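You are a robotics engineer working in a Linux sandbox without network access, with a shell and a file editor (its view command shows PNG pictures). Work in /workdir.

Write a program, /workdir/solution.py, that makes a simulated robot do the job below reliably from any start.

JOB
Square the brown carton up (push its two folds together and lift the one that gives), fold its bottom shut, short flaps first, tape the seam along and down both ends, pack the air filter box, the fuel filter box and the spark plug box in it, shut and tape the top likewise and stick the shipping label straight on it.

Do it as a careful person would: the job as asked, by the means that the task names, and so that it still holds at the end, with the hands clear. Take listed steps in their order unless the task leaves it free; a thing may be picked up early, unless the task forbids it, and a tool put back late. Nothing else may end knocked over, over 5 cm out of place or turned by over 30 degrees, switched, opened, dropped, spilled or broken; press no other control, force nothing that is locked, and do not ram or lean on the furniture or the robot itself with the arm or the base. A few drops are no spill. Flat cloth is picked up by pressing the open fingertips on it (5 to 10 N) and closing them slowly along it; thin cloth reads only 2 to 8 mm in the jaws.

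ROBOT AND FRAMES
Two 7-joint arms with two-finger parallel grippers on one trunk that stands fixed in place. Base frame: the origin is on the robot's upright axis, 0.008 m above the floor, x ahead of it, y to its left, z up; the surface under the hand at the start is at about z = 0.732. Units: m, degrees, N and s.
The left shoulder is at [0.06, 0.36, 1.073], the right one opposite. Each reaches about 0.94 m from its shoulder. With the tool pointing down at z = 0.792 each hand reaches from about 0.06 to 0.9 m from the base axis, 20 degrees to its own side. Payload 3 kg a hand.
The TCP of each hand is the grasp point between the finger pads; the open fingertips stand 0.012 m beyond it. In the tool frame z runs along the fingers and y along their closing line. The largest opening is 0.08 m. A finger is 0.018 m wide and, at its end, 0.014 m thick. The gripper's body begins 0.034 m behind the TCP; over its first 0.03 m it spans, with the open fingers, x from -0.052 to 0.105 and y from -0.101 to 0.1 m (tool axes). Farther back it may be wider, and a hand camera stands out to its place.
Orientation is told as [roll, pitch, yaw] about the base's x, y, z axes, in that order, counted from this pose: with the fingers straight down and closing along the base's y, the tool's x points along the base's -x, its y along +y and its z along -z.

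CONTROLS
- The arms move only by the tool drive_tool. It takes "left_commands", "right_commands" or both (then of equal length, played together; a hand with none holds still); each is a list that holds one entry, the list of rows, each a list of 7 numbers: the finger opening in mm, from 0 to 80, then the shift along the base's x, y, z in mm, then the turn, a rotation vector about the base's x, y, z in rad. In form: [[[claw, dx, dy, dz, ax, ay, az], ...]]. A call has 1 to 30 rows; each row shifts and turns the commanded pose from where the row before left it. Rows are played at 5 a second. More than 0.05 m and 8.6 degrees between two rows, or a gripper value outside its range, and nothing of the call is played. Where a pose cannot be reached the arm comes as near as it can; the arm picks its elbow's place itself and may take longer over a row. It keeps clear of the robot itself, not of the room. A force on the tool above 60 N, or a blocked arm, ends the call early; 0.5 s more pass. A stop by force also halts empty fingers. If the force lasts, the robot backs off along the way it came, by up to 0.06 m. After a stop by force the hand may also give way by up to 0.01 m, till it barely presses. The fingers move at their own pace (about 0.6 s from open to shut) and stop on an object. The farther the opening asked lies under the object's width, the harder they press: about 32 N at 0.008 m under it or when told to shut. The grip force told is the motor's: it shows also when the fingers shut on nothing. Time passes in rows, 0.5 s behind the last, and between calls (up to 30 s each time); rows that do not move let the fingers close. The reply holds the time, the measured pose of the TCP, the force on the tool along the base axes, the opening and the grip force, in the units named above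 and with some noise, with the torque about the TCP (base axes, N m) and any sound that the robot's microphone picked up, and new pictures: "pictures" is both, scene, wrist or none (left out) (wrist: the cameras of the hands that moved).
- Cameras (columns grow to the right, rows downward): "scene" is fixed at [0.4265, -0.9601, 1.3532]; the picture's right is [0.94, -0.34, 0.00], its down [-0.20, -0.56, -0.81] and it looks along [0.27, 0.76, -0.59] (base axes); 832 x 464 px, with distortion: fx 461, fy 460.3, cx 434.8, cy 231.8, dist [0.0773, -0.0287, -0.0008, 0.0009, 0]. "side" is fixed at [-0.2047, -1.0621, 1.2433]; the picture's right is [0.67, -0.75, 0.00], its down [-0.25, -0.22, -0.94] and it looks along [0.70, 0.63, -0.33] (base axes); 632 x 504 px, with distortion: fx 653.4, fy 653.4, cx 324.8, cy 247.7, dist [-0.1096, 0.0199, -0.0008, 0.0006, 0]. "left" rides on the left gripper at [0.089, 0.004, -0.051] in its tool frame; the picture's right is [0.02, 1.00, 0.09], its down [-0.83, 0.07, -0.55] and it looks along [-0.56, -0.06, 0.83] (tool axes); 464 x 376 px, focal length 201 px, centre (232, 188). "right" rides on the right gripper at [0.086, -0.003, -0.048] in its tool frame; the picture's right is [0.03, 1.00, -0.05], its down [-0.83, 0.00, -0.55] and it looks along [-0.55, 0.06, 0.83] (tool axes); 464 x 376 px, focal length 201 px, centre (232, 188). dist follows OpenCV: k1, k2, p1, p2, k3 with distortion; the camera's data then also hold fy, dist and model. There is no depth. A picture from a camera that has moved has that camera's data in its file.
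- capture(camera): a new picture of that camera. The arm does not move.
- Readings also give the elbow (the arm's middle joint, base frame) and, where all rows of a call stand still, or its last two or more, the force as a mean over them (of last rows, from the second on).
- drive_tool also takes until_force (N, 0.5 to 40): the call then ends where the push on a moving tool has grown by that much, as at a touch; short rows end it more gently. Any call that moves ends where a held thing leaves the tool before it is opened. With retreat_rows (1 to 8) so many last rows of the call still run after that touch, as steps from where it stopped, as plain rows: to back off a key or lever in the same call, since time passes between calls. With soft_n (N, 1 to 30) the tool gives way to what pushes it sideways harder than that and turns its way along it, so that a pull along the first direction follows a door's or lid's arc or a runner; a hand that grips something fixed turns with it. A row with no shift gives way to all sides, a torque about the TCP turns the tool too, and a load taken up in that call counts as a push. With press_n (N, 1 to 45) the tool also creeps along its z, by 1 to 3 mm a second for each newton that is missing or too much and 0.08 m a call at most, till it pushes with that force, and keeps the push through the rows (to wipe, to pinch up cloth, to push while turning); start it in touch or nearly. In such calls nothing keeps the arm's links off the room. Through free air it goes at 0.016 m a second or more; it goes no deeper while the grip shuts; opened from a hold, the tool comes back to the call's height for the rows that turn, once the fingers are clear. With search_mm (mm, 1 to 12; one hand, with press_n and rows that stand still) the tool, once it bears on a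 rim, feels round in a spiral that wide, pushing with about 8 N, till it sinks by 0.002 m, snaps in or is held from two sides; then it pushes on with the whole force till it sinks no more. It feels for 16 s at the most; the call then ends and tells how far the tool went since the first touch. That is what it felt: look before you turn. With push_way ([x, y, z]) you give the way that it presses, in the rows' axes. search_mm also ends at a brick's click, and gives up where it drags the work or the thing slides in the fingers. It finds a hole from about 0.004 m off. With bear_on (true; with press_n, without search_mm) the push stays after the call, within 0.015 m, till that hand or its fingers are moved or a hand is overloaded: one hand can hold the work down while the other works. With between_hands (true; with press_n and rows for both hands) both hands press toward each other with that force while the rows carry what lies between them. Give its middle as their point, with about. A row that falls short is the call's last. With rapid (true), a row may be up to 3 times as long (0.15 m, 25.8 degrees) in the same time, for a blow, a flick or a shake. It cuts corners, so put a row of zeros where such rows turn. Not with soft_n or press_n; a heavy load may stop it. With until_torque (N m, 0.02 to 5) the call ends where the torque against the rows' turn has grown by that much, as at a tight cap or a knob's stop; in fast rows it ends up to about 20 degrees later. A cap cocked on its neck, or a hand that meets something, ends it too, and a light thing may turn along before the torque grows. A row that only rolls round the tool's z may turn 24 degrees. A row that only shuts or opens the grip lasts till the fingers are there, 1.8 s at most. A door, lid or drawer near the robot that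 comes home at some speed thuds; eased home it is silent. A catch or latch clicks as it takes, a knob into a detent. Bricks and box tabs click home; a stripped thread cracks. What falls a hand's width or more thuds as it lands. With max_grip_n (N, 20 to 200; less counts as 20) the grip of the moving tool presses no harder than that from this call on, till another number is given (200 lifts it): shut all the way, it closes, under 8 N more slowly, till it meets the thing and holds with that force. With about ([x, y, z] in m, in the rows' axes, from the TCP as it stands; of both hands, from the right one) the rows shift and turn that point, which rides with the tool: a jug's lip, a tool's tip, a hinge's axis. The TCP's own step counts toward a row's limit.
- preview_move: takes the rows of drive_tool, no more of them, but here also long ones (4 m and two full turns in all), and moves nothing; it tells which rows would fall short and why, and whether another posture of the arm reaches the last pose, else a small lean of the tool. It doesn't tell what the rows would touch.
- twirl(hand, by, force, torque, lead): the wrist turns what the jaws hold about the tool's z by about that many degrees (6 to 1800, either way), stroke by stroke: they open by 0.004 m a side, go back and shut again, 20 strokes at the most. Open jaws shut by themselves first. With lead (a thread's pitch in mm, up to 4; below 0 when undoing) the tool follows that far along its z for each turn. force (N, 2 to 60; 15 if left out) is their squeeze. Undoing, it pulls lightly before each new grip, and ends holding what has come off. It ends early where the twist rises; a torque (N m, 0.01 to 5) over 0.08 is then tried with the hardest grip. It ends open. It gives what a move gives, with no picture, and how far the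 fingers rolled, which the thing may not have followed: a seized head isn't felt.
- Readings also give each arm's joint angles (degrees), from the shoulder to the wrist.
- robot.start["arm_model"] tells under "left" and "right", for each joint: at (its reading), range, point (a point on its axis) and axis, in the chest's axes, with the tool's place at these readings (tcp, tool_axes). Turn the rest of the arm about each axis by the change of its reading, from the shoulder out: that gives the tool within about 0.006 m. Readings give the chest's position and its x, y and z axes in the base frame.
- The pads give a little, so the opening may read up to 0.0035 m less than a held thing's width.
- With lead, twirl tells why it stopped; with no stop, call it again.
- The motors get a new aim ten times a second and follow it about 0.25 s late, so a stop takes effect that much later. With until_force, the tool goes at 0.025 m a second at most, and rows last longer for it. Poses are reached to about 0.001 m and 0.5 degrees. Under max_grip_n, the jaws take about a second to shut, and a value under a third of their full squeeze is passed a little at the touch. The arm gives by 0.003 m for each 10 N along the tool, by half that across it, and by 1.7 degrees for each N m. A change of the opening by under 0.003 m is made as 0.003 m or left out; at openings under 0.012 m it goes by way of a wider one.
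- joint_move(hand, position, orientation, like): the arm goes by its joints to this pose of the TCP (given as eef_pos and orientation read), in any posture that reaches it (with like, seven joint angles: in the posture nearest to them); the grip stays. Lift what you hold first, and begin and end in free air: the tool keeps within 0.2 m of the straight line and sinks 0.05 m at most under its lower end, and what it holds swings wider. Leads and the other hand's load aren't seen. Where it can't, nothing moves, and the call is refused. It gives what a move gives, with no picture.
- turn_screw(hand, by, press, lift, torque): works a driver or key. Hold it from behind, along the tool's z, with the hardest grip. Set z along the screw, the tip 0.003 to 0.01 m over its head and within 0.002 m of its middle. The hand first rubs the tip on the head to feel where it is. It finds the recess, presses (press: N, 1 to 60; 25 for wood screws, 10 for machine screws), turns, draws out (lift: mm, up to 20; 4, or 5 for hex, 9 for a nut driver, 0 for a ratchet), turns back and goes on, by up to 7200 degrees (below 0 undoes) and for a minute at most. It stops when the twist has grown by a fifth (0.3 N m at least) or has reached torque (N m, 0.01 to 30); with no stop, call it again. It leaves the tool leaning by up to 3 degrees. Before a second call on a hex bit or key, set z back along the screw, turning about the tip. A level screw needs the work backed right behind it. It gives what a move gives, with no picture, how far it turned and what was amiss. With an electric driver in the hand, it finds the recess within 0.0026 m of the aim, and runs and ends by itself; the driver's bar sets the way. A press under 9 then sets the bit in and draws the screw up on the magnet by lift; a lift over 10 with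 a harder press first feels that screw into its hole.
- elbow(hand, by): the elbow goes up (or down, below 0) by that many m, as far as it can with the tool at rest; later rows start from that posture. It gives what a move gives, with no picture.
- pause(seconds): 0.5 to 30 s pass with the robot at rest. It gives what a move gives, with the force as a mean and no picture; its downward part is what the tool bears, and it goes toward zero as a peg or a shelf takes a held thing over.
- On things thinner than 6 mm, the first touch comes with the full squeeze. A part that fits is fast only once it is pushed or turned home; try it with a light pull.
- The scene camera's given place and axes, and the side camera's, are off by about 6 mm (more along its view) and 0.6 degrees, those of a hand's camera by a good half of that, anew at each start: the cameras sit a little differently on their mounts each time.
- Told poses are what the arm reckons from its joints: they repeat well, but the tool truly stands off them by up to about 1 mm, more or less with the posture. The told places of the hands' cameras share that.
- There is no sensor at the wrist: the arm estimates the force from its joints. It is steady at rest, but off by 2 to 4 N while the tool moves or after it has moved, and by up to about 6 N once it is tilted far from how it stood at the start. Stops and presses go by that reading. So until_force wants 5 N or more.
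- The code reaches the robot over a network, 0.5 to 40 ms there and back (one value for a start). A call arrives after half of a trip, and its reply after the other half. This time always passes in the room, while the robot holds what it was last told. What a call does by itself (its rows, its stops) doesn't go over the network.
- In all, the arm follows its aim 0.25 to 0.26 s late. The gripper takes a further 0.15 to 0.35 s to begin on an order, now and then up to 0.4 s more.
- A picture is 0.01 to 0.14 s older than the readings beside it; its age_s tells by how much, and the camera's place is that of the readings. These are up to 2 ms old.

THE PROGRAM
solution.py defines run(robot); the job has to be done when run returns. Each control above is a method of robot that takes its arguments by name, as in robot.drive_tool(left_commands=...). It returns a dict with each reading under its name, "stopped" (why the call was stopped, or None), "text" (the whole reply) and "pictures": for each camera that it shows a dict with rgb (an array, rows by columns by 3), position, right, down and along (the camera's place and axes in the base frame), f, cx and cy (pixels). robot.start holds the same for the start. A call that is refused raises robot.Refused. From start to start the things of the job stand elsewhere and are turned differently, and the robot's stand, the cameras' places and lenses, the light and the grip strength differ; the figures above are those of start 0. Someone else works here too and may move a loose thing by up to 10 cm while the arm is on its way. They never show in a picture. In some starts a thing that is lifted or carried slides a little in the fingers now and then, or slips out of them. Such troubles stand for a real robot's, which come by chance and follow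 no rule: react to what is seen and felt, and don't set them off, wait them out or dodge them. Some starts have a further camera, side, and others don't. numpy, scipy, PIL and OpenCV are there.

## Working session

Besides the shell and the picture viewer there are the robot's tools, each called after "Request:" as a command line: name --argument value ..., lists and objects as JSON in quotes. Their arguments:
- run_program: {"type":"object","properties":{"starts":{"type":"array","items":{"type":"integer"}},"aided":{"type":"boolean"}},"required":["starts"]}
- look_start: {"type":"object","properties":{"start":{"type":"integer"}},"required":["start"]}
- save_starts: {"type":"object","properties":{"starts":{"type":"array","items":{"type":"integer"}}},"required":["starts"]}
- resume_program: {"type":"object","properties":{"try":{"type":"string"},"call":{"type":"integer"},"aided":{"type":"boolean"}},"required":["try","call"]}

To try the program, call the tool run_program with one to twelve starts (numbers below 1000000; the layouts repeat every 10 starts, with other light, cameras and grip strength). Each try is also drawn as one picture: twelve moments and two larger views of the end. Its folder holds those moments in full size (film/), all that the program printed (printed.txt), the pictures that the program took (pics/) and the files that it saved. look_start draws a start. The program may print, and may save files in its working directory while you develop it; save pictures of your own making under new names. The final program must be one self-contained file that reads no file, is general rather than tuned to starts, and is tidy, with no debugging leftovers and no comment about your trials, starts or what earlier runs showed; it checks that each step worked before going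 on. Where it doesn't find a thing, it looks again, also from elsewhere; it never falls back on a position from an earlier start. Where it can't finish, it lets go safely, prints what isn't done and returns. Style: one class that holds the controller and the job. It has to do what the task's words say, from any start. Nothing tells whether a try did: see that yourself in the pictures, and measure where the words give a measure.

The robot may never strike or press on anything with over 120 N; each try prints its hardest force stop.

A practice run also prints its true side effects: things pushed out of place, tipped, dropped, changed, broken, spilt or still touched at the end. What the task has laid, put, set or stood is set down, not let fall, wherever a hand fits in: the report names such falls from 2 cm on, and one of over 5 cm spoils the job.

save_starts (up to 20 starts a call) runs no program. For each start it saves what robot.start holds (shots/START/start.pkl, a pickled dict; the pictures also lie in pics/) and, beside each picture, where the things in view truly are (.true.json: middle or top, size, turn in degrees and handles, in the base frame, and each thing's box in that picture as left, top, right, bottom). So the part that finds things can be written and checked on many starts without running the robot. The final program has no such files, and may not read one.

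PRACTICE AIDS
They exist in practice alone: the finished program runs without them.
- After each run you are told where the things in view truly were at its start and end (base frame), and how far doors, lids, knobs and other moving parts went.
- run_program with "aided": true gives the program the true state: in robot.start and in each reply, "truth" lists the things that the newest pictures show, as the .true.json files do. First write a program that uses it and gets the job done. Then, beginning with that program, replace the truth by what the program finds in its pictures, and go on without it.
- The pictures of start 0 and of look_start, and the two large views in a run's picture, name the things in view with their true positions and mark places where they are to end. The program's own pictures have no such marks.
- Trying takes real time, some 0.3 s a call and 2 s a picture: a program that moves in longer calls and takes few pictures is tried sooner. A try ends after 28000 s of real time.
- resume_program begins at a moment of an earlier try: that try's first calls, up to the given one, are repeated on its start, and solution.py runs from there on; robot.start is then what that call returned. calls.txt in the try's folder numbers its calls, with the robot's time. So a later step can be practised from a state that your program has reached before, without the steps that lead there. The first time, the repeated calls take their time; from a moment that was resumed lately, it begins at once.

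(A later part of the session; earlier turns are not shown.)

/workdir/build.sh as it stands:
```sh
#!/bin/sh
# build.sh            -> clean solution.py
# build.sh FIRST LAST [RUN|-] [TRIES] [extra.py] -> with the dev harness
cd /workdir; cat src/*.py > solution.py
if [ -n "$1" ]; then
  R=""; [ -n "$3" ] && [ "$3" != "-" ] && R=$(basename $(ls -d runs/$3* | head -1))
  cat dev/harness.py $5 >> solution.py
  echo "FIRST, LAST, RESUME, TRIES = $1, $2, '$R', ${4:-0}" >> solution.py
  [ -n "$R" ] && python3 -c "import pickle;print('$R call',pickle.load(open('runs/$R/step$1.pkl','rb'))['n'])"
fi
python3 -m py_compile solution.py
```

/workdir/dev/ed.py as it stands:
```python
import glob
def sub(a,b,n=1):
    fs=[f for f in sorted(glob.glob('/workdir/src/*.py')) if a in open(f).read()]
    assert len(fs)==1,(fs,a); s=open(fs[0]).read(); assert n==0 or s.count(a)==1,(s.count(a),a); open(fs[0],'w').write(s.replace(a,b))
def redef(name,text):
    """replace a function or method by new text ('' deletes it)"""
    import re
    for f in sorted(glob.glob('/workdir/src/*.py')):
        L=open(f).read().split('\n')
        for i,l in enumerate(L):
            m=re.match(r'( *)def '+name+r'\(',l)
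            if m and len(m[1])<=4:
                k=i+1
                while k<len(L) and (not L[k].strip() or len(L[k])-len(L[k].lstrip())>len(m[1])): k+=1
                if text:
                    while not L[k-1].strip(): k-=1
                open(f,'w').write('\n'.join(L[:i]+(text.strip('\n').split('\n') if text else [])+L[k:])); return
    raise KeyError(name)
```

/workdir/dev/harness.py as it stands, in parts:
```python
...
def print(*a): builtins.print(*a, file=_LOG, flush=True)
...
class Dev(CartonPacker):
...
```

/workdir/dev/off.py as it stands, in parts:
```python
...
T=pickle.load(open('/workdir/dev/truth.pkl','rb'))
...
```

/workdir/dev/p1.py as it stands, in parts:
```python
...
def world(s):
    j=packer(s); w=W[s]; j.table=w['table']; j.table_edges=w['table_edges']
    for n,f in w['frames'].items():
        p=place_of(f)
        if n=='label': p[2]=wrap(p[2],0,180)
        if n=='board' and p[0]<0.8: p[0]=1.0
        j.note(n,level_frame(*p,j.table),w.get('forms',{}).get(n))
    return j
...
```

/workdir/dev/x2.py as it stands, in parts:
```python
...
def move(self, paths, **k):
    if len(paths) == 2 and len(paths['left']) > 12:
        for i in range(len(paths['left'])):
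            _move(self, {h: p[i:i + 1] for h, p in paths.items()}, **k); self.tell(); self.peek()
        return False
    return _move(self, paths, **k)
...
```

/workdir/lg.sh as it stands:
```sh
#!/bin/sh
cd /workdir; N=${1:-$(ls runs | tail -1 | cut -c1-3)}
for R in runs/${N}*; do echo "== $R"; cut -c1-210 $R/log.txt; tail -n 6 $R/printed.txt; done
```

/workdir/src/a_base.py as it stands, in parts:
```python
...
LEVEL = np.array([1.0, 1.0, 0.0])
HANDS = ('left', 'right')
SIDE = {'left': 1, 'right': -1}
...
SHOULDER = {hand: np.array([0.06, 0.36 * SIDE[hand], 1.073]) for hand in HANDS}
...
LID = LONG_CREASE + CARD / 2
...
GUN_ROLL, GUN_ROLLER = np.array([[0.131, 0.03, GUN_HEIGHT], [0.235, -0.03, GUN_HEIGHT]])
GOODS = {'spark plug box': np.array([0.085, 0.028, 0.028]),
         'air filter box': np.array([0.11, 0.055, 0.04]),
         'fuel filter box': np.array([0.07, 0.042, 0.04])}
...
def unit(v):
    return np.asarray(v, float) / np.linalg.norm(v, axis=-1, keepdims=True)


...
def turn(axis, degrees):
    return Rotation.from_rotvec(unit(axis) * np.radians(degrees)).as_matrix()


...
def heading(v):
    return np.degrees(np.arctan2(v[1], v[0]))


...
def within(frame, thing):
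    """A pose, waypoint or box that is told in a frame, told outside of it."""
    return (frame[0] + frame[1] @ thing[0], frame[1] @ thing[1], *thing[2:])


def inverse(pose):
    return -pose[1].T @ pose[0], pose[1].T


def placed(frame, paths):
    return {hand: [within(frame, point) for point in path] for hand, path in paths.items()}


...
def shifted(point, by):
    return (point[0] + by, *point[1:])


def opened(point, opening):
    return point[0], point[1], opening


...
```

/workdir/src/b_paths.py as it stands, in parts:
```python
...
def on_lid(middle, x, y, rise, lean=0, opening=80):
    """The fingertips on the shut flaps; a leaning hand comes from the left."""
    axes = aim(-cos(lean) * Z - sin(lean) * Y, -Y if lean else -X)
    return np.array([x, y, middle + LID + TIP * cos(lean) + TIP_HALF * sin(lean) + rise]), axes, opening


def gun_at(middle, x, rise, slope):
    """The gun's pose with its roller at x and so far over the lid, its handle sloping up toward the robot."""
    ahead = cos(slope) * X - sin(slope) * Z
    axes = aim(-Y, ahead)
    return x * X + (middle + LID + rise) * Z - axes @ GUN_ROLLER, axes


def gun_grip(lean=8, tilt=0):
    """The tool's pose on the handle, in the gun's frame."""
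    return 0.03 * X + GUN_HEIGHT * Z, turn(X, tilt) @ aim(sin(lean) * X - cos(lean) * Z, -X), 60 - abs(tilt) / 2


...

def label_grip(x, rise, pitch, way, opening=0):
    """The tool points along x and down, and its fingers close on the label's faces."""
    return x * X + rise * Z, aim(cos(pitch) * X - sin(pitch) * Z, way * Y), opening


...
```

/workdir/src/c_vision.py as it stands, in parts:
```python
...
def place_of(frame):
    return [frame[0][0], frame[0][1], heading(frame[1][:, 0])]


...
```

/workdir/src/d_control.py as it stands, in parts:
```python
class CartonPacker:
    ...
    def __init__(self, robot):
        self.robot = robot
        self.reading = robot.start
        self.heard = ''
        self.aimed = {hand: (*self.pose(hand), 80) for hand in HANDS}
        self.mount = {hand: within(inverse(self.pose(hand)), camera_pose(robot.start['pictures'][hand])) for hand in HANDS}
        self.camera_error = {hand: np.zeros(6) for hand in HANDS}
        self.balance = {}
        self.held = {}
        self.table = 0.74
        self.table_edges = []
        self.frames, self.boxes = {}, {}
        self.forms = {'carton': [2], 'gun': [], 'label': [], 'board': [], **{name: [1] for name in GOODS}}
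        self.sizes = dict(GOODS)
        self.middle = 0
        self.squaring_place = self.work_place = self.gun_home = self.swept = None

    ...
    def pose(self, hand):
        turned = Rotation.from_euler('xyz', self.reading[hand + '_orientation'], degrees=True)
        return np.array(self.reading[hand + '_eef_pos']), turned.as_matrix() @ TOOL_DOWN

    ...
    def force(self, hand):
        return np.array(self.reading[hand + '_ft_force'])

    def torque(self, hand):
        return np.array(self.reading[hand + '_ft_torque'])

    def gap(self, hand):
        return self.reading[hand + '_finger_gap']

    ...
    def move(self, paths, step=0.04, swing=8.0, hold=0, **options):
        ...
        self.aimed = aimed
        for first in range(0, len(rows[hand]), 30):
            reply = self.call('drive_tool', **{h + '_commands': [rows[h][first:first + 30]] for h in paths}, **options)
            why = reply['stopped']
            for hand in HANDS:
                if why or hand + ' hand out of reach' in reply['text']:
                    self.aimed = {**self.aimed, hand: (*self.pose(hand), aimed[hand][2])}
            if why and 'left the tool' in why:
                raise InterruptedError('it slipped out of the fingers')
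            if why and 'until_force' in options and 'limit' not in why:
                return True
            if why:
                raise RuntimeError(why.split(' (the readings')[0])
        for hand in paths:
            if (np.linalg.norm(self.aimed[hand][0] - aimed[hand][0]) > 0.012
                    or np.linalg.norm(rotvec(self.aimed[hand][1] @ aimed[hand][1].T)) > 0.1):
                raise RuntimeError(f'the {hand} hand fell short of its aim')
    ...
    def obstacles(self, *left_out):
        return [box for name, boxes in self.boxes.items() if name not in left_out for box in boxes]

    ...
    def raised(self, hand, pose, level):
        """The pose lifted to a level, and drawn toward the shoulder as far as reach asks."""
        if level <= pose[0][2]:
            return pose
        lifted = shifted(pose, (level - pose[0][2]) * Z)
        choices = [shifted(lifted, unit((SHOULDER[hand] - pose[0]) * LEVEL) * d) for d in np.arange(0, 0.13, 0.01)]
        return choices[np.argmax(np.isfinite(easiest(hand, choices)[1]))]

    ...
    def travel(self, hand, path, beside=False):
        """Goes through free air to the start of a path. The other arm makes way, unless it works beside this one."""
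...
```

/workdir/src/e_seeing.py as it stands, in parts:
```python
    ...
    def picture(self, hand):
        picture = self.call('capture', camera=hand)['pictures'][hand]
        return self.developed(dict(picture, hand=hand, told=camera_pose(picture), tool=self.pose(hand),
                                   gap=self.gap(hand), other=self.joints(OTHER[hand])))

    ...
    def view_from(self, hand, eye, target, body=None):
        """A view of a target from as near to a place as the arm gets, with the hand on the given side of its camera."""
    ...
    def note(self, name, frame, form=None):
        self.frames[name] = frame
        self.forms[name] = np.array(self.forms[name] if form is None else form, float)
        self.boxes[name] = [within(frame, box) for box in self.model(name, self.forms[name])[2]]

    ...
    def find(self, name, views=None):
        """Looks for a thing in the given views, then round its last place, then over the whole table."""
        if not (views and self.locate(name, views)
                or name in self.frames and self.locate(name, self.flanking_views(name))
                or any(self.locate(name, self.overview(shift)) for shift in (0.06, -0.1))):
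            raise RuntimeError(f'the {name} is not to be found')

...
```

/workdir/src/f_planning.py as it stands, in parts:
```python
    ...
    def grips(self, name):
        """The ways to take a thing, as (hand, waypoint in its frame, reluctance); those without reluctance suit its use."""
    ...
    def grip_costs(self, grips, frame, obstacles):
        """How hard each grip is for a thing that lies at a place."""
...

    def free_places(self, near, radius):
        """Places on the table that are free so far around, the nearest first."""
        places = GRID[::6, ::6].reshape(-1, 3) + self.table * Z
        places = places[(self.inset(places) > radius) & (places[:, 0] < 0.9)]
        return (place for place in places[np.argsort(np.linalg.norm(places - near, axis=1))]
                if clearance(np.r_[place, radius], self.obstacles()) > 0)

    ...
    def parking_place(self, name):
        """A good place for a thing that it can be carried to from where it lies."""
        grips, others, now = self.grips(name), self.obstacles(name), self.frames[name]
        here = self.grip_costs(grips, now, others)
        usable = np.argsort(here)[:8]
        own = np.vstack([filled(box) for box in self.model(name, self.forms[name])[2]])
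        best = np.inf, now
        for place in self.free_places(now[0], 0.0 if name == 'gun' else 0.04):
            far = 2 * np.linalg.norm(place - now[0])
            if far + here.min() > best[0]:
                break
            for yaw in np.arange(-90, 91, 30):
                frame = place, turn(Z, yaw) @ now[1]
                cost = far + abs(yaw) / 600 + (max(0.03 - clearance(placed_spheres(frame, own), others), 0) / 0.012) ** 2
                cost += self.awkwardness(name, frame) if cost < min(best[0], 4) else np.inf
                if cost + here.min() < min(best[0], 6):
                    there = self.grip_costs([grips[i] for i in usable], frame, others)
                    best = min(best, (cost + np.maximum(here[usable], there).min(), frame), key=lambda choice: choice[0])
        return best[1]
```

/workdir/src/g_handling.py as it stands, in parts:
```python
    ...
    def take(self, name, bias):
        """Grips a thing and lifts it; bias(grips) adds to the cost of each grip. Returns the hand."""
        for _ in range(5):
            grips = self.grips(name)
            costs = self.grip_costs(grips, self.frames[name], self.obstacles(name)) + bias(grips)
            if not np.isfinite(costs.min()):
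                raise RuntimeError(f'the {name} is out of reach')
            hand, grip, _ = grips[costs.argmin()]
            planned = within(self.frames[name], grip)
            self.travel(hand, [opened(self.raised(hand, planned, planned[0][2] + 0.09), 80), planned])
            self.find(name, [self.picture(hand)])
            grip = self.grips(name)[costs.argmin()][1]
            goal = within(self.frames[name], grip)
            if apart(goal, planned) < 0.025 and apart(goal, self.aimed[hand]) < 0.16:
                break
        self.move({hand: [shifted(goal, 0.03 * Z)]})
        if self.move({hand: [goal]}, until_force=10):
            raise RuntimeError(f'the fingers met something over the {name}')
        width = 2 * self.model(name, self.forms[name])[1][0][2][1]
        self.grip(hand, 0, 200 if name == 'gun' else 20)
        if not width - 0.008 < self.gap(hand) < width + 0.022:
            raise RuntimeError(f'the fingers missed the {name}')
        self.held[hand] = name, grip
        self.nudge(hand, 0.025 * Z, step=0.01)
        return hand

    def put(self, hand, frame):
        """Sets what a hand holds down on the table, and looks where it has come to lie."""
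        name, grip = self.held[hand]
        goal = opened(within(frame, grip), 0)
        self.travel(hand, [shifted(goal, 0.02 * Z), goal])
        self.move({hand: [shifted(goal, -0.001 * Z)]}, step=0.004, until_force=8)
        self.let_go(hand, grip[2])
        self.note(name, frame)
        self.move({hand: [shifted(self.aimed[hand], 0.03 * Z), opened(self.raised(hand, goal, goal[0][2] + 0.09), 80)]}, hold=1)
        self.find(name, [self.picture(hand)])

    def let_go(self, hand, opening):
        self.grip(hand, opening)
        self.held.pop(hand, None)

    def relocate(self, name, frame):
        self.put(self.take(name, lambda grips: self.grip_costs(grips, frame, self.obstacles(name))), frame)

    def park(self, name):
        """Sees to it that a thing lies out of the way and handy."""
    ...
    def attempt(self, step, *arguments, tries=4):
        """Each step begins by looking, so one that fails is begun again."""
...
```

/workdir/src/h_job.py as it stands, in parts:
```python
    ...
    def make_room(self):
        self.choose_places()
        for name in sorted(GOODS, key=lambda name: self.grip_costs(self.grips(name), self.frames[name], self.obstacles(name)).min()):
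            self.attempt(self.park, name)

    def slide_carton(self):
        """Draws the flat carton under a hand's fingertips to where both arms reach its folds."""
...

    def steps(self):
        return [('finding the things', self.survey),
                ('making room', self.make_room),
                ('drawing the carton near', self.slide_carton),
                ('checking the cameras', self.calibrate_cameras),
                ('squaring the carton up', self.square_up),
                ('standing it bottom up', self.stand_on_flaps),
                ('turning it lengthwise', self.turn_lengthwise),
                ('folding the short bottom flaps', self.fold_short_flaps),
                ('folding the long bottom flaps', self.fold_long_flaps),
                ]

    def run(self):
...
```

Request:
resume_program --try "052_start16" --call 173 --aided true

```text
start 16: the program ran to its end; ended at 462 s after 44 calls; force stops 0; side effects: none; picture: runs/054_start16/film.png
truly, at the start (base frame, m): brown carton middle [0.703, -0.138, 0.747], turned -86.0 degrees; air filter box middle [0.68, 0.252, 0.765], turned 167.0 degrees; brown carton inside top [0.658, -0.141, 0.824], turned -86.0 degrees; fuel filter box middle [0.796, 0.106, 0.765], turned 158.0 degrees; spark plug box middle [0.667, 0.14, 0.759], turned 64.0 degrees; shipping label middle [0.857, 0.215, 0.821], turned -112.0 degrees; brown carton back bottom flap middle [0.625, -0.294, 0.756], turned to 0.0 degrees (shut 90.0, open 0.0); brown carton right bottom flap middle [0.632, -0.328, 0.75], turned to -0.0 degrees (shut 90.0, open 0.0); brown carton back wall middle [0.714, -0.287, 0.756], turned to 178.0 degrees (shut 90.0, open 0.0); brown carton right wall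 middle [0.716, -0.322, 0.75], turned to 2.0 degrees (shut 90.0, open 0.0); brown carton front bottom flap middle [0.614, -0.144, 0.747], turned to 0.0 degrees (shut 90.0, open 0.0); brown carton left bottom flap middle [0.616, -0.109, 0.754], turned to 0.0 degrees (shut 90.0, open 0.0); brown carton back top flap middle [0.802, -0.281, 0.756], turned to 0.0 degrees (shut 90.0, open 0.0); brown carton left wall middle [0.7, -0.103, 0.754], turned to 2.0 degrees (shut 90.0, open 0.0); brown carton right top flap middle [0.801, -0.316, 0.75], turned to -0.0 degrees (shut 90.0, open 0.0); label feeder middle [0.881, 0.205, 0.783], turned -112.0 degrees
truly, at the end (base frame, m): brown carton middle [0.624, -0.212, 0.872], turned -9.0 degrees; air filter box middle [0.68, 0.252, 0.765], turned 167.0 degrees; fuel filter box middle [0.654, 0.364, 0.765], turned 159.0 degrees; spark plug box middle [0.759, 0.342, 0.759], turned 64.0 degrees; shipping label middle [0.857, 0.215, 0.821], turned -112.0 degrees; brown carton back bottom flap middle [0.648, -0.092, 0.946], turned to 53.3 degrees (shut 90.0, open 0.0); brown carton front bottom flap middle [0.629, -0.182, 0.945], turned to 53.4 degrees (shut 90.0, open 0.0); brown carton left bottom flap middle [0.566, -0.126, 0.915], turned to 95.9 degrees (shut 90.0, open 0.0); brown carton back wall middle [0.653, -0.061, 0.872], turned to 91.7 degrees (shut 90.0, open 0.0); brown carton left wall middle [0.528, -0.118, 0.872], turned to 88.3 degrees (shut 90.0, open 0.0); brown carton right bottom flap middle [0.712, -0.148, 0.917], turned to 92.7 degrees (shut 90.0, open 0.0); brown carton right wall middle [0.749, -0.155, 0.872], turned to 88.3 degrees (shut 90.0, open 0.0); brown carton back top flap middle [0.653, -0.062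, 0.783], turned to 1.2 degrees (shut 90.0, open 0.0); brown carton front top flap middle [0.624, -0.212, 0.783], turned to 0.6 degrees (shut 90.0, open 0.0); brown carton left top flap middle [0.528, -0.118, 0.787], turned to -0.0 degrees (shut 90.0, open 0.0); brown carton right top flap middle [0.749, -0.155, 0.787], turned to 0.0 degrees (shut 90.0, open 0.0)
truly, parts that move: brown carton back bottom flap turns from 90 (shut) to 0 (open) degrees: 0 at the start, -51.3 to 90.4 on the way, 53.3 at the end; brown carton right bottom flap turns from 90 (shut) to 0 (open) degrees: -0 at the start, -0 to 92.7 on the way, 92.7 at the end; brown carton back wall turns from 90 (shut) to 0 (open) degrees: 178 at the start, 90.7 to 178 on the way, 91.7 at the end; brown carton right wall turns from 90 (shut) to 0 (open) degrees: 2 at the start, 2 to 89.3 on the way, 88.3 at the end; brown carton front bottom flap turns from 90 (shut) to 0 (open) degrees: 0 at the start, -51.4 to 90.5 on the way, 53.4 at the end; brown carton left bottom flap turns from 90 (shut) to 0 (open) degrees: 0 at the start, 0 to 96 on the way, 95.9 at the end; brown carton back top flap turns from 90 (shut) to 0 (open) degrees: 0 at the start, 0 to 1.5 on the way, 1.2 at the end; brown carton left wall turns from 90 (shut) to 0 (open) degrees: 2 at the start, 2 to 89.3 on the way, 88.3 at the end
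```

```bash
cd /workdir && ./lg.sh | sed 's/ g80//g; s/  */ /g' | awk 'NR>6' | cut -c1-130
```

```text
 [180] L [ -0.3 180. 174.2] F[ 1.9 2.8 -1.5] R [ 0.2 -180.9 174. ] F[ 0.5 -0.6 -1.5]
 [181] peek true th 89.3 at [ 0. 0. 125.5] yaw 0.0 tilt 0.0 flaps [-51, 93, -51, 96]
 [182] L [ 0.1 174.7 184.4] F[ 1.3 2.1 -1.6] R [ -0.2 -174.7 184.5] F[ 1. -0.5 -1.3]
 [183] peek true th 89.3 at [ 0. 0. 125.6] yaw 0.0 tilt 0.0 flaps [-50, 93, -51, 96]
 [184] L [ -0.6 166.9 193.2] F[ 0.7 2.2 -2.9] R [ -0.4 -167.3 192.9] F[ 1.2 -0.4 -1.4]
 [185] peek true th 89.2 at [ -0.7 0.1 126.3] yaw 0.2 tilt 0.1 flaps [-42, 93, -42, 96]
 [186] L [ -0.2 157.9 200.9] F[ 2.6 3.1 -1.1] R [ -0.3 -157.5 200.8] F[ 1.6 -1.6 -2. ]
 [187] peek true th 88.7 at [ -0.2 0.7 126.5] yaw 0.5 tilt 0.0 flaps [-31, 93, -31, 96]
 [188] L [ -0.1 146.7 206.5] F[ 1.1 3.5 -3.3] R [ 0.1 -146.7 206.8] F[ 0.2 -1.1 -3.2]
 [189] peek true th 88.4 at [ -0.4 -0.3 126.8] yaw 0.7 tilt 0.1 flaps [-19, 93, -20, 96]
 [190] L [ 0.2 134.7 207.7] F[ 2.3 4.3 -1.1] R [ 0.1 -135.3 207.5] F[ 0.6 -2.7 -0.7]
 [191] peek true th 88.4 at [ 0.1 -0.7 125.6] yaw 0.8 tilt 0.0 flaps [-8, 93, -9, 96]
 [192] L [ -0.2 123.8 204.3] F[ 1.3 3.9 -0.9] R [ -0. -123.5 204.3] F[ 1.4 -1.6 0.5]
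 [193] peek true th 88.4 at [ -0.4 -0.9 125.5] yaw 0.7 tilt 0.0 flaps [3, 93, 1, 96]
 [194] L [ -0.3 113.6 200.3] F[1.5 3.8 1.2] R [ -0.3 -113.3 199.8] F[ 1.4 -0.6 0.8]
 [195] peek true th 88.4 at [ -0.4 -0.9 125.5] yaw 0.7 tilt 0.0 flaps [14, 93, 12, 96]
 [196] L [ -0.1 104.2 197.5] F[0.1 3. 1.8] R [ -0.2 -104.6 197.5] F[ 1.1 -1.5 0.3]
 [197] peek true th 88.4 at [ -0.4 -0.9 125.5] yaw 0.7 tilt 0.0 flaps [24, 93, 22, 96]
 [198] L [ 0.1 98.2 196.3] F[-0.5 4.6 1. ] R [ -0.3 -98. 196.6] F[ 1.7 -1.8 -0.5]
 [199] peek true th 88.3 at [ -0.3 -0.1 125.6] yaw 0.6 tilt 0.0 flaps [33, 93, 32, 96]
 [200] L [ -0.1 91.4 193.2] F[0.8 5.9 1.2] R [ 0.4 -91.6 193.6] F[ 0.4 -3. -0.5]
 [201] peek true th 88.6 at [ 0.6 -0.2 125.5] yaw 0.7 tilt 0.0 flaps [43, 93, 43, 96]
 [202] L [ 0.3 86.6 190.2] F[0.9 6.9 3.4] R [ 0.2 -86.5 190.4] F[ 2.1 -4.6 -0.1]
 [203] peek true th 88.5 at [ 0.5 -0.2 125.5] yaw 0.7 tilt 0.0 flaps [53, 93, 52, 96]
 [204] L [ 0.7 83.4 187.4] F[2.1 5.6 6.7] R [ 0.2 -83.5 186.8] F[ 2.3 -4. 2.5]
 [205] peek true th 88.4 at [ 0.6 -0.5 125.5] yaw 0.7 tilt 0.0 flaps [62, 93, 61, 96]
 [206] L [ 0.7 80.7 182.5] F[1.3 5.3 7. ] R [ 0.3 -80.3 182. ] F[ 0.7 -5.3 4. ]
 [207] peek true th 88.5 at [ 0.5 -0.2 125.5] yaw 0.7 tilt 0.0 flaps [71, 93, 72, 96]
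 [208] L [ 0.7 78.6 175. ] F[2.1 5.2 6.6] R [ 0.5 -78.4 174.7] F[ 0.4 -3.7 5.3]
 [209] peek true th 88.5 at [ 0.5 -0.2 125.5] yaw 0.7 tilt 0.0 flaps [82, 93, 82, 96]
 [210] L [ 0.7 78.1 169.2] F[1.6 5.9 7.6] R [ 0.1 -77.6 168.5] F[-0.1 -2.5 7.2]
 [211] peek true th 88.5 at [ 0.5 -0.2 125.5] yaw 0.7 tilt 0.0 flaps [90, 93, 90, 96]
 [217] carton v[215, 217] [0.81, 0.81] [ 0.639 -0.136 -9.467] [88.7 57.6 90.7 55.2 90. ] true th 88.3 at [ -0.2 -0.2 125.6] yaw 0.
END (call 217, t 462, cpu 2)
```

```bash
cd /workdir && ls runs/03[3-8]_start16/pics runs/02[5-9]_start16/pics | tr '\n' ' '; cat mont.py
```

```text
runs/025_start16/pics: 119_scene.json 119_scene.png 120_scene.json 120_scene.png 121_scene.json 121_scene.png  runs/026_start16/pics: 120_scene.json 120_scene.png 121_scene.json 121_scene.png 123_right.json 123_right.png  runs/027_start16/pics: 120_scene.json 120_scene.png 121_scene.json 121_scene.png 132_scene.json 132_scene.png 133_right.json 133_right.png 134_left.json 134_left.png 136_scene.json 136_scene.png 137_right.json 137_right.png 138_left.json 138_left.png 140_scene.json 140_scene.png 141_right.json 141_right.png 142_left.json 142_left.png 144_scene.json 144_scene.png 145_right.json 145_right.png 146_left.json 146_left.png  runs/028_start16/pics: 135_left.json 135_left.png 151_scene.json 151_scene.png 152_right.json 152_right.png 159_scene.json 159_scene.png 160_right.json 160_right.png 162_scene.json 162_scene.png 163_right.json 163_right.png  runs/029_start16/pics: 162_right.json 162_right.png  runs/033_start16/pics: 000_left.json 000_left.png 000_right.json 000_right.png 000_scene.json 000_scene.png 000_side.json 000_side.png  runs/034_start16/pics: 104_scene.json 104_scene.png 105_scene.json 105_scene.png 116_scene.json 116_scene.png 126_scene.json 126_scene.png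 127_left.json 127_left.png 133_scene.json 133_scene.png 138_scene.json 138_scene.png  runs/035_start16/pics: 116_scene.json 116_scene.png 117_right.json 117_right.png 119_scene.json 119_scene.png 120_right.json 120_right.png 122_scene.json 122_scene.png 123_right.json 123_right.png 125_scene.json 125_scene.png 126_right.json 126_right.png 128_scene.json 128_scene.png 129_right.json 129_right.png 131_scene.json 131_scene.png 132_right.json 132_right.png 134_scene.json 134_scene.png 135_right.json 135_right.png  runs/036_start16/pics: 112_scene.json 112_scene.png 113_right.json 113_right.png 115_scene.json 115_scene.png 116_right.json 116_right.png 118_scene.json 118_scene.png 119_right.json 119_right.png 121_scene.json 121_scene.png 122_right.json 122_right.png 124_scene.json 124_scene.png 125_right.json 125_right.png 127_scene.json 127_scene.png 128_right.json 128_right.png 130_scene.json 130_scene.png 131_right.json 131_right.png 134_scene.json 134_scene.png 135_right.json 135_right.png  runs/037_start16/pics: 105_scene.json 105_scene.png 106_scene.json 106_scene.png 117_scene.json 117_scene.png 127_scene.json 127_scene.png 128_left.json 128_left.png 134_scene.json 134_scene.png 139_scene.json 139_scene.png  runs/038_start16/pics: 142_scene.json 142_scene.png 152_right.json 152_right.png 154_left.json 154_left.png 157_right.json 157_right.png 159_scene.json 159_scene.png #!/usr/bin/env python3
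# usage: mont.py out cols scale files...   (pkl or png; file:x0,y0,x1,y1 crops)
import sys,pickle,numpy as np,cv2
from PIL import Image,ImageDraw
out,cols,sc=sys.argv[1],int(sys.argv[2]),float(sys.argv[3])
ims=[]
for f in sys.argv[4:]:
    crop=None
    if ':' in f: f,c=f.split(':'); crop=tuple(map(int,c.split(',')))
    im=Image.fromarray(pickle.load(open(f,'rb'))['rgb']) if f.endswith('pkl') else Image.open(f).convert('RGB')
    if crop: im=im.crop(crop)
    if sc<0: im=im.rotate(180)
    im=im.resize((int(im.size[0]*abs(sc)),int(im.size[1]*abs(sc))),Image.LANCZOS)
    ImageDraw.Draw(im).text((3,3),'/'.join(f.split('/')[-2:])[-34:],fill=(255,255,0))
    ims.append(im)
W=max(i.size[0] for i in ims);H=max(i.size[1] for i in ims)
o=Image.new('RGB',(cols*W,-(-len(ims)//cols)*H))
for j,i in enumerate(ims): o.paste(i,((j%cols)*W,(j//cols)*H))
o.save('/workdir/pics/'+out+'.png'); print(o.size)
```

```bash
cd /workdir && python3 mont.py out 3 1 runs/026_start16/pics/123_right.png runs/027_start16/pics/137_right.png runs/027_start16/pics/138_left.png runs/037_start16/pics/128_left.png runs/038_start16/pics/154_left.png runs/038_start16/pics/157_right.png runs/037_start16/pics/106_scene.png:200,0,664,376 runs/037_start16/pics/127_scene.png:200,0,664,376 runs/038_start16/pics/159_scene.png:200,0,664,376
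```

```text
(1392, 1128)
```

View /workdir/pics/out.png

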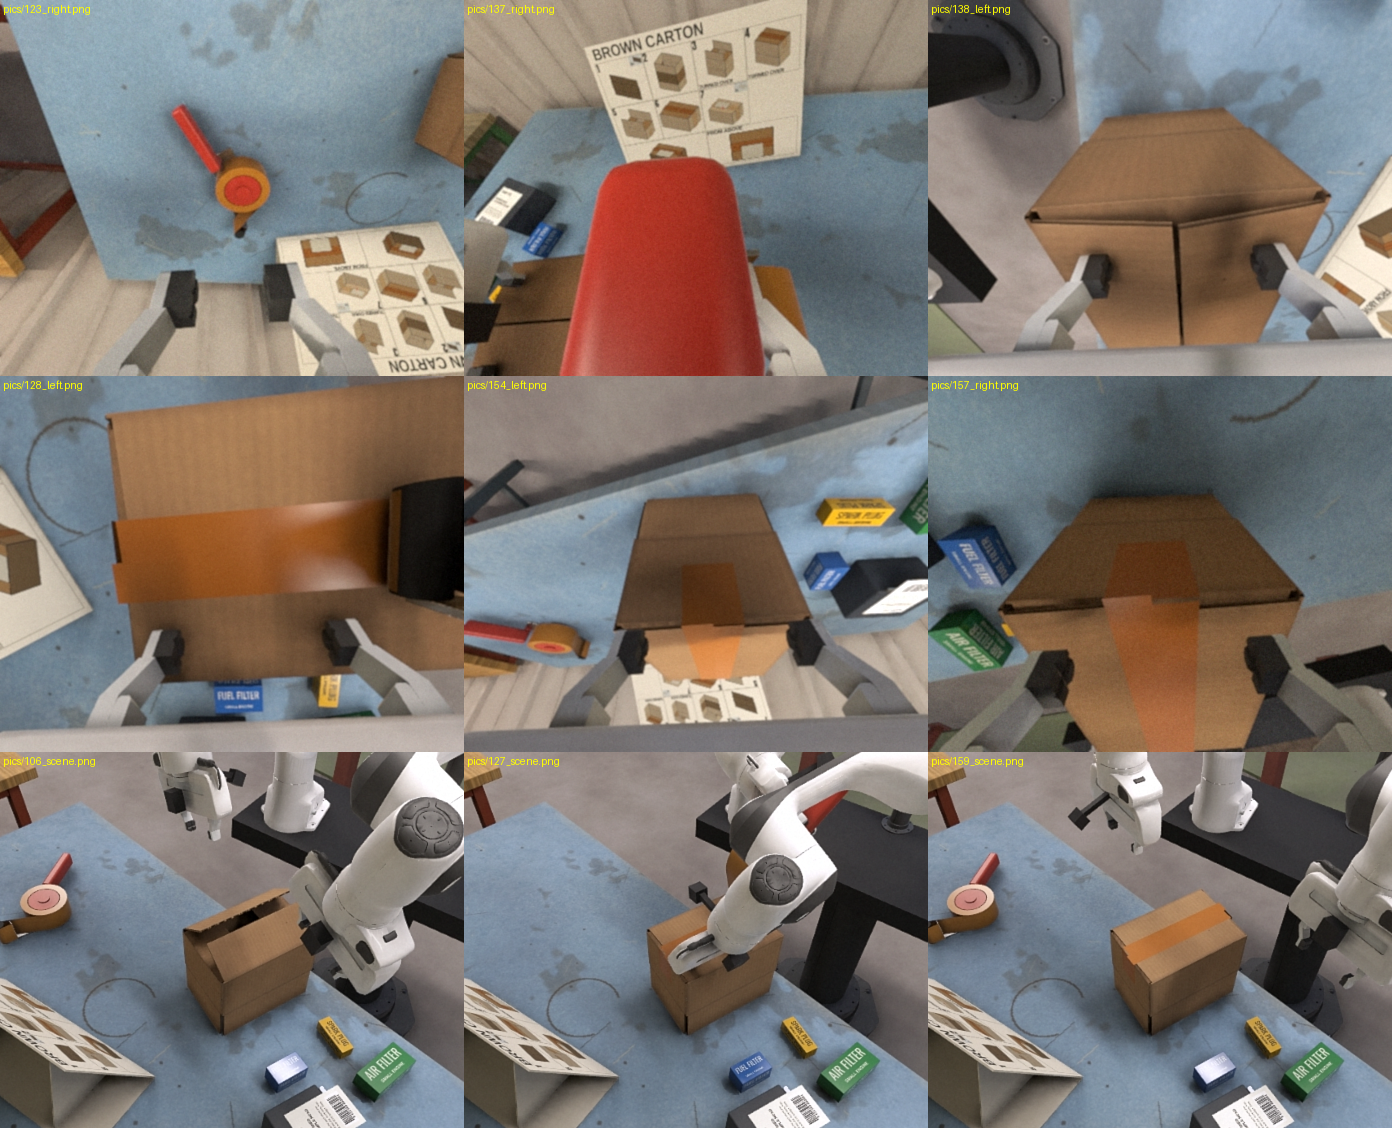

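```bash
cd /workdir && cat > /tmp/g.py <<'EOF'
__name__='x'
exec(open('/workdir/dev/p1.py').read())
for s in range(10):
    j=world(s); F=j.frames['gun']; ob=j.obstacles('gun','carton'); G=j.grips('gun')
    c=j.grip_costs(G,F,ob); d=F[0]-SHOULDER['right']
    out=f"{s} gun {np.round(place_of(F),3)} az {heading(d):.0f} dist {np.linalg.norm(d[:2]):.3f} proper {c[0]:.2f} |"
    flat=[('right',shifted(gun_grip(l,0),b*X),0) for l in (8,-15,30,40) for b in (0,-0.02)]
    out+=' untilted '+str(j.grip_costs(flat,F,ob).round(1))
    best=[]
    mid=F[0]+F[1]@[0.1,0,0]
    for r in (0.0,0.015,0.03):
        b=np.inf
        for yaw in (-15,0,15):
            R=turn(Z,yaw)@F[1]; f=(mid-unit(d*LEVEL)*r-R@[0.1,0,0],R)
            b=min(b,j.grip_costs(flat[::2],f,ob).min())
        best.append(b)
    print(out,'near home',np.round(best,2))
    for n in GOODS:
        G=j.grips(n); c=j.grip_costs(G,j.frames[n],j.obstacles(n,'carton')); un=[abs(g[1][1][1,1])>0.999 for g in G]
        if c[un].min()>0.6: print('    ',n,np.round(place_of(j.frames[n]),3),'dist',np.linalg.norm((j.frames[n][0]-SHOULDER['left'])[:2]).round(3),'untilted',c[un].min().round(2),'any',c.min().round(2))
print({k:v for k,v in T[6]['red tape gun'].items()})
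EOF
python3 /tmp/g.py
```

```text
0 gun [ 0.713 -0.922 58.869] az -41 dist 0.862 proper inf | untilted [inf inf inf inf inf inf inf inf] near home [inf inf inf]
     spark plug box [ 0.694 -0.005 76.8  ] dist 0.732 untilted 6.9 any 0.97
     fuel filter box [  0.739  -0.164 -10.392] dist 0.857 untilted 1.17 any 0.38
1 gun [ 0.588 -0.761 13.729] az -37 dist 0.663 proper 0.00 | untilted [0.  0.  0.  0.  0.  0.  1.2 1.2] near home [0. 0. 0.]
2 gun [  0.886  -0.473 -15.928] az -8 dist 0.834 proper inf | untilted [inf inf inf inf 0.  0.  1.2 1.2] near home [0.01 0.   0.  ]
3 gun [ 0.696 -0.536  7.535] az -16 dist 0.660 proper 0.00 | untilted [0.  0.  0.  0.  0.  0.  1.2 1.2] near home [0. 0. 0.]
     fuel filter box [  0.792   0.19  -75.358] dist 0.752 untilted 2.06 any 0.87
4 gun [  0.719  -0.539 -15.085] az -15 dist 0.683 proper 0.00 | untilted [0.  0.  0.  0.  0.  0.  1.2 1.2] near home [0. 0. 0.]
5 gun [  0.851  -0.522 -28.275] az -12 dist 0.808 proper inf | untilted [inf 0.1 inf inf 0.  0.  1.2 1.2] near home [0. 0. 0.]
6 gun [ 0.675 -0.679 24.048] az -27 dist 0.693 proper 0.00 | untilted [0.  0.  0.  0.  0.  0.  1.2 1.2] near home [0. 0. 0.]
     fuel filter box [  0.799   0.103 -21.148] dist 0.783 untilted 2.1 any 0.39
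7 gun [ 0.891 -0.531 76.437] az -12 dist 0.848 proper inf | untilted [inf inf inf inf inf inf inf inf] near home [ inf 0.23 0.  ]
     spark plug box [  0.894   0.147 -41.676] dist 0.861 untilted inf any 1.33
8 gun [ 0.616 -0.751 46.458] az -35 dist 0.680 proper 0.00 | untilted [0.  0.  0.  0.  0.  0.  1.2 1.2] near home [0. 0. 0.]
     fuel filter box [  0.89   -0.195 -74.284] dist 0.999 untilted inf any 0.61
9 gun [ 0.7   -0.513 20.67 ] az -13 dist 0.658 proper 0.00 | untilted [0.  0.  0.  0.  0.  0.  1.2 1.2] near home [0. 0. 0.]
     fuel filter box [  0.903   0.114 -60.328] dist 0.878 untilted inf any 15.71
{'name': 'red tape gun', 'centre': [0.748, -0.623, 0.775], 'size': [0.307, 0.125, 0.058], 'yaw': 24.0, 'tilt': 0, 'foot_top_z': [0.746, 0.804], 'handles': [[0.669, -0.677, 0.775]]}
```

```bash
cd /workdir && cat > /tmp/e.py <<'EOF'
exec(open('/workdir/dev/ed.py').read())
sub('''def label_grip(''','''def settled(grip, tilt=0):
    """A grip once the thing has turned square to the jaws, and with the hand tilted from there."""
    closing = grip[1][:, 1] * np.sign(grip[1][1, 1])
    return grip[0], turn(X, tilt) @ Rotation.from_quat([*np.cross(closing, Y), 1 + closing[1]]).as_matrix() @ grip[1], grip[2]


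def label_grip(''')
sub("self.held[hand] = name, grip","self.held[hand] = name, settled(grip)")
redef('put','''
    def put(self, hand, frame):
        """Sets what a hand holds down on the table, and looks where it has come to lie."""
        name, grip = self.held[hand]
        grip = self.release(name, hand, grip, frame)[1]
        goal = opened(within(frame, grip), 0)
        self.travel(hand, [shifted(goal, 0.045 * Z), goal])
        self.move({hand: [shifted(goal, -0.001 * Z)]}, step=0.004, until_force=8)
        self.let_go(hand, grip[2])
        self.note(name, frame)
        self.move({hand: [shifted(self.aimed[hand], 0.03 * Z), opened(self.raised(hand, goal, goal[0][2] + 0.09), 80)]}, hold=1)
        self.find(name, [self.picture(hand)])
''')
redef('relocate','''
    def relocate(self, name, frame):
        self.put(self.take(name, lambda hand, grip, _: self.release(name, hand, grip, frame)[0]), frame)
''')
sub("self.obstacles(name)) + bias(grips)","self.obstacles(name)) + [bias(*grip) for grip in grips]")
sub("bias(grips) adds to the cost of each grip","a bias adds to the cost of each way to take it")
sub('''    def free_places(''','''    def release(self, name, hand, grip, frame):
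        """How hard it is to set a thing down at a place, and the tool's pose on it for that."""
        grips = [(hand, settled(grip, tilt), abs(tilt) / 20) for tilt in (0, -15, 15, -24, 24)]
        costs = self.grip_costs(grips, frame, self.obstacles(name))
        return costs.min(), grips[costs.argmin()][1]

    def free_places(''')
sub("there = self.grip_costs([grips[i] for i in usable], frame, others)","there = self.grip_costs([(grips[i][0], settled(grips[i][1]), 0) for i in usable], frame, others)")
sub("""                raise InterruptedError('it slipped out of the fingers')""","""                self.held = {}
                raise InterruptedError('it slipped out of the fingers')""")
sub("""            self.attempt(self.park, name)
""","""            self.attempt(self.park, name)
        self.attempt(self.park, 'gun')
""")
sub('''    def steps(self):''','''    def view_carton(self, hand, eye, target, body=None):
        """A view whose places are told from the middle of the lid."""
        origin, axes = shifted(self.frames['carton'], (self.middle + LID) * Z)
        return self.view_from(hand, origin + axes @ eye, origin + axes @ target, None if body is None else axes @ body)

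    def gun_path(self, *stages):
        grip = opened(self.held['right'][1], 0)
        return placed(self.frames['carton'], {'right': [within(gun_at(self.middle, *stage), grip) for stage in stages]})

    def lid_path(self, *stages):
        return placed(self.frames['carton'], {'left': [on_lid(self.middle, *stage) for stage in stages]})

    def tape_seam(self):
        """Draws tape up the far end, along the seam and down the near end, while the left hand holds the flaps down."""
        self.park('gun')
        self.take('gun', lambda hand, grip, reluctance: np.inf if reluctance else 0)
        self.travel('right', self.gun_path((0.15, 0.075, 96), (0.15, -0.05, 96), (-0.05, 0, 42), (-0.122, -0.045, 42))['right'])
        self.view_carton('left', (-0.1, 0.08, 0.2), (0.17, 0, 0.22))
        self.find('carton', [self.view_carton('left', (-0.12, 0.2, 0.16), -0.06 * Z), self.view_carton('left', (-0.24, 0.02, 0.15), -0.06 * Z)])
        self.travel('left', self.lid_path((-0.08, 0, 0.05))['left'], beside=True)
        self.move(self.lid_path((-0.08, 0, -0.0127)), step=0.008, hold=1)
        self.move(self.gun_path((0.155, 0.04, 96), (0.15, -0.05, 96)))
        self.heard = ''
        self.move(self.gun_path((0.119, -0.05, 96)), step=0.004, hold=2)
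        self.move(self.gun_path((0.119, -0.004, 96), (0.122, 0.005, 96), (0.119, 0.012, 96), (0.11, 0.013, 96),
                                (0.105, 0.009, 96), (0.02, 0.009, 96)), step=0.005)
        self.move(self.lid_path((-0.08, 0, 0.04), (-0.08, 0.2, 0.05)), step=0.015)
        self.move(self.gun_path(*np.linspace((0.02, 0.009, 96), (-0.05, 0.006, 42), 25)))
        self.travel('left', self.lid_path((0.04, 0.17, 0.055, 26))['left'], beside=True)
        self.move(self.lid_path((0.04, 0.05, 0.025, 26)))
        self.move(self.lid_path((0.04, 0.05, -0.009, 26)), step=0.005, hold=1)
        self.move(self.gun_path((-0.112, 0.006, 42), (-0.122, 0.008, 42), (-0.131, 0.004, 42), (-0.131, -0.006, 42),
                                (-0.122, -0.012, 42), (-0.122, -0.045, 42)), step=0.004)
        for slope in range(48, 67, 6):
            if 'snap' not in self.heard:
                self.move(self.gun_path((-0.124, -0.045, slope)), swing=2, hold=2)
        self.move(self.gun_path((-0.16, -0.045, 60)), step=0.005)
        self.move(self.lid_path((0.04, 0.05, 0.04, 26), (0, 0.25, 0.06, 26)), step=0.02)
        self.move(self.gun_path((-0.16, 0.05, 60), (0, 0.06, 90)))
        self.put('right', self.frames['gun'])
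        views = [self.view_carton(hand, (-0.2 * SIDE[hand], 0, 0.1), -0.09 * SIDE[hand] * X) for hand in HANDS]
        self.note('carton', self.frames['carton'], [self.forms['carton'][0], 90, 90, 90, 90])
        self.find('carton', views)

    def steps(self):''')
sub("""                ('folding the long bottom flaps', self.fold_long_flaps),
""","""                ('folding the long bottom flaps', self.fold_long_flaps),
                ('taping the bottom', self.tape_seam),
""")
EOF
python3 /tmp/e.py; cat > dev/x3.py <<'EOF'
_call = Dev.call
def call(self, control, **a):
    r = _call(self, control, **a)
    if control == 'drive_tool' and self.held.get('right', [0])[0] == 'gun':
        F = self.frames['carton']; G = within(inverse(F), within(self.pose('right'), inverse(self.held['right'][1])))
        p = G[0] + G[1] @ GUN_ROLLER - (self.middle + LID) * Z
        print(f"   [{self.n}] roller {(p * 1000).round(1)} psi {np.degrees(np.arctan2(-G[1][2, 0], G[1][0, 0])):.0f} F{(self.force('right') @ F[1]).round(0)} T{(self.torque('right') @ F[1]).round(1)} g{self.gap('right') * 1000:.1f} L{(self.force('left') @ F[1]).round(0)}")
    return r
Dev.call = call
EOF
./build.sh 9 9 054 1 dev/x3.py
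```

```text
054_start16 call 217
```

Request:
resume_program --try "054_start16" --call 217 --aided true

```text
start 16: the program ran to its end; ended at 560 s after 41 calls; force stops 0; side effects: none; picture: runs/055_start16/film.png
truly, at the start (base frame, m): brown carton middle [0.703, -0.138, 0.747], turned -86.0 degrees; air filter box middle [0.68, 0.252, 0.765], turned 167.0 degrees; brown carton inside top [0.658, -0.141, 0.824], turned -86.0 degrees; fuel filter box middle [0.796, 0.106, 0.765], turned 158.0 degrees; spark plug box middle [0.667, 0.14, 0.759], turned 64.0 degrees; shipping label middle [0.857, 0.215, 0.821], turned -112.0 degrees; brown carton back bottom flap middle [0.625, -0.294, 0.756], turned to 0.0 degrees (shut 90.0, open 0.0); brown carton right bottom flap middle [0.632, -0.328, 0.75], turned to -0.0 degrees (shut 90.0, open 0.0); brown carton back wall middle [0.714, -0.287, 0.756], turned to 178.0 degrees (shut 90.0, open 0.0); brown carton right wall middle [0.716, -0.322, 0.75], turned to 2.0 degrees (shut 90.0, open 0.0); brown carton front bottom flap middle [0.614, -0.144, 0.747], turned to 0.0 degrees (shut 90.0, open 0.0); brown carton left bottom flap middle [0.616, -0.109, 0.754], turned to 0.0 degrees (shut 90.0, open 0.0); brown carton back top flap middle [0.802, -0.281, 0.756], turned to 0.0 degrees (shut 90.0, open 0.0); brown carton left wall middle [0.7, -0.103, 0.754], turned to 2.0 degrees (shut 90.0, open 0.0); brown carton right top flap middle [0.801, -0.316, 0.75], turned to -0.0 degrees (shut 90.0, open 0.0); label feeder middle [0.881, 0.205, 0.783], turned -112.0 degrees
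truly, at the end (base frame, m): brown carton middle [0.625, -0.212, 0.872], turned -9.0 degrees; air filter box middle [0.68, 0.252, 0.765], turned 167.0 degrees; brown carton inside top [0.638, -0.137, 0.917], turned -9.0 degrees; fuel filter box middle [0.654, 0.364, 0.765], turned 159.0 degrees; spark plug box middle [0.759, 0.342, 0.759], turned 64.0 degrees; shipping label middle [0.857, 0.215, 0.821], turned -112.0 degrees; red tape gun middle [0.726, -0.719, 0.773], turned 72.0 degrees; brown carton back wall middle [0.654, -0.061, 0.872], turned to 91.7 degrees (shut 90.0, open 0.0); brown carton back bottom flap middle [0.648, -0.099, 0.922], turned to 90.4 degrees (shut 90.0, open 0.0); brown carton right bottom flap middle [0.713, -0.148, 0.917], turned to 93.2 degrees (shut 90.0, open 0.0); brown carton left bottom flap middle [0.567, -0.126, 0.915], turned to 96.1 degrees (shut 90.0, open 0.0); brown carton back top flap middle [0.654, -0.063, 0.783], turned to 1.7 degrees (shut 90.0, open 0.0); brown carton front bottom flap middle [0.632, -0.175, 0.922], turned to 90.5 degrees (shut 90.0, open 0.0); brown carton left wall middle [0.529, -0.119, 0.872], turned to 88.3 degrees (shut 90.0, open 0.0); brown carton right wall middle [0.75, -0.155, 0.872], turned to 88.3 degrees (shut 90.0, open 0.0); label feeder middle [0.881, 0.205, 0.783], turned -112.0 degrees
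truly, parts that move: brown carton back bottom flap turns from 90 (shut) to 0 (open) degrees: 0 at the start, -51.3 to 90.4 on the way, 90.4 at the end; brown carton right bottom flap turns from 90 (shut) to 0 (open) degrees: -0 at the start, -0 to 93.2 on the way, 93.2 at the end; brown carton back wall turns from 90 (shut) to 0 (open) degrees: 178 at the start, 90.7 to 178 on the way, 91.7 at the end; brown carton right wall turns from 90 (shut) to 0 (open) degrees: 2 at the start, 2 to 89.3 on the way, 88.3 at the end; brown carton front bottom flap turns from 90 (shut) to 0 (open) degrees: 0 at the start, -51.4 to 90.6 on the way, 90.5 at the end; brown carton left bottom flap turns from 90 (shut) to 0 (open) degrees: 0 at the start, 0 to 96.1 on the way, 96.1 at the end; brown carton back top flap turns from 90 (shut) to 0 (open) degrees: 0 at the start, 0 to 1.9 on the way, 1.7 at the end; brown carton left wall turns from 90 (shut) to 0 (open) degrees: 2 at the start, 2 to 89.3 on the way, 88.3 at the end
```

```bash
cd /workdir && sed -i "s#cut -c1-210 \$R/log.txt#sed 's/  */ /g' \$R/log.txt | cut -c1-200#" lg.sh; ./lg.sh
```

```text
== runs/055_start16
STEP 9 taping the bottom (call 217, t 462, cpu 0)
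 [219] gun v[219] [0.86] [ 0.663 -0.679 23.018] [] true at [ 6. -0.3 28.6] yaw 1.0
 [223] roller [ 328.2 -431.4 -124.1] psi 0 F[-0. -0. -5.] T[-0.1 0.2 0.1] g22.0 L[2. 3. 1.]
 [224] roller [191.7 -46.1 46.4] psi 88 F[ 1. 3. -6.] T[-0.1 0. 0.4] g22.0 L[1. 4. 0.]
 [225] roller [151.3 -0.4 75.6] psi 96 F[ 1. 3. -4.] T[ 0.1 -0.2 0.3] g22.0 L[2. 3. 0.]
 [226] roller [151.3 0. 75.1] psi 96 F[ 0. 3. -4.] T[ 0. -0.1 0.3] g22.0 L[ 1. 2. -1.]
 [228] roller [151.3 0.1 75.1] psi 96 F[ 1. 2. -4.] T[-0. -0.1 0.4] g22.0 L[-2. -0. 1.]
 [230] roller [151.4 0.1 75. ] psi 96 F[ 0. 2. -4.] T[ 0. -0.1 0.4] g22.0 L[ 0. 0. -2.]
 [232] roller [150.9 0.3 75.4] psi 96 F[-0. 1. -5.] T[-0.1 0.1 0.3] g22.0 L[2. 3. 1.]
 [235] carton v[233, 235] [0.84, 0.84] [ 0.638 -0.137 -9.515] [88.4 55.1 91. 54.1 90. ] true th 88.3 at [ -0.1 0.8 125.6] yaw 0.1 tilt 0.0 flaps [53, 93, 53, 96]
 [237] roller [150.9 1.9 75.4] psi 96 F[ 1. 2. -5.] T[-0.1 0.1 0.5] g22.0 L[2. 1. 2.]
 [238] roller [150.8 1.7 75.6] psi 96 F[ 1. 2. -5.] T[-0.1 0.1 0.5] g22.0 L[-2. 0. 21.]
 [239] roller [150.7 1.4 -49.4] psi 96 F[ 1. 2. -4.] T[-0.2 0.1 0.6] g22.0 L[-2. -0. 20.]
 [240] roller [129.2 -0.6 -50.3] psi 94 F[ 7. 3. -4.] T[-0. -1.2 0.3] g22.0 L[-2. 0. 21.]
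 [241] drive_tool F20 ['heard: rip, rip, rip, rip, rip']
 [241] roller [43.8 0.6 17.1] psi 97 F[ 3. 3. 10.] T[-0. 0.4 0.5] g22.0 L[-1. -0. 20.]
 [242] drive_tool F20 ['heard: rip']
 [242] roller [18.2 0.6 17.1] psi 97 F[ 4. 3. 11.] T[-0.1 0.6 0.6] g22.0 L[-1. -0. 20.]
 [243] roller [17.9 1.4 17.1] psi 97 F[ 3. 3. 11.] T[-0. 0.6 0.5] g22.0 L[0. 0. 1.]
 [244] drive_tool F8 ['heard: rip, rip']
 [244] roller [-41.8 -0. 17.1] psi 39 F[3. 3. 7.] T[-0. -1.3 0.5] g21.8 L[0. 2. 0.]
 [246] roller [-42. -0. 17.1] psi 39 F[2. 3. 8.] T[-0.1 -1.2 0.4] g21.8 L[ 0. 2. -0.]
 [247] roller [-42.2 -0.4 16.9] psi 39 F[2. 2. 7.] T[-0.1 -1.2 0.4] g21.8 L[-4. 1. 15.]
 [248] drive_tool F14 ['heard: rip, rip, rip']
 [248] roller [-125.9 0. -22. ] psi 43 F[-3. 3. -4.] T[-0. 0.9 0.5] g22.0 L[-1. -0. 14.]
 [249] drive_tool F14 ['heard: rip']
 [249] roller [-125.7 -0.1 -48.4] psi 43 F[-3. 3. -2.] T[-0.2 1.1 0.5] g22.0 L[-0. -0. 14.]
 [250] drive_tool F14 ['heard: snap']
 [250] roller [-125.7 -1. -46.5] psi 49 F[-3. 4. -5.] T[-0.2 0.8 0.2] g22.0 L[-0. 0. 14.]
 [251] roller [-157.6 -0.2 -44.3] psi 60 F[ 0. 3. -5.] T[-0.1 0.3 0.2] g22.0 L[-1. 0. 15.]
 [252] roller [-157.4 -0.3 -44.6] psi 60 F[ 0. 2. -4.] T[-0.1 0.3 0.3] g22.0 L[ 2. 1. -1.]
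 [253] roller [ 2.2 0.1 60.8] psi 90 F[ 1. 2. -5.] T[-0. 0. 0.6] g22.0 L[ 2. 2. -2.]
 [254] roller [ 329.4 -429.4 220.5] psi 1 F[ 0. 2. -6.] T[-0.6 0.2 0.2] g22.0 L[ 2. 2. -1.]
 [255] drive_tool F2 stopped in row 6 (right hand): the held thing left the tool; the commanded pose is now the measured one ['heard: thud']
 [255] roller [ 330.1 -428.9 38.5] psi 0 F[-0. 0. -2.] T[ 0.1 -0.2 0.1] g0.0 L[ 1. -1. -0.]
tape_seam: it slipped out of the fingers
Traceback (most recent call last):
 File "solution.py", line 1478, in run
 try: self.attempt(*step, **({'tries': TRIES} if TRIES else {}))
 ~~~~~~~~~~~~^^^^^^^^^^^^^^^^^^^^^^^^^^^^^^^^^^^^^^^^^^^^^^
 File "solution.py", line 1175, in attempt
 raise RuntimeError(trouble) from None
RuntimeError: it slipped out of the fingers
```

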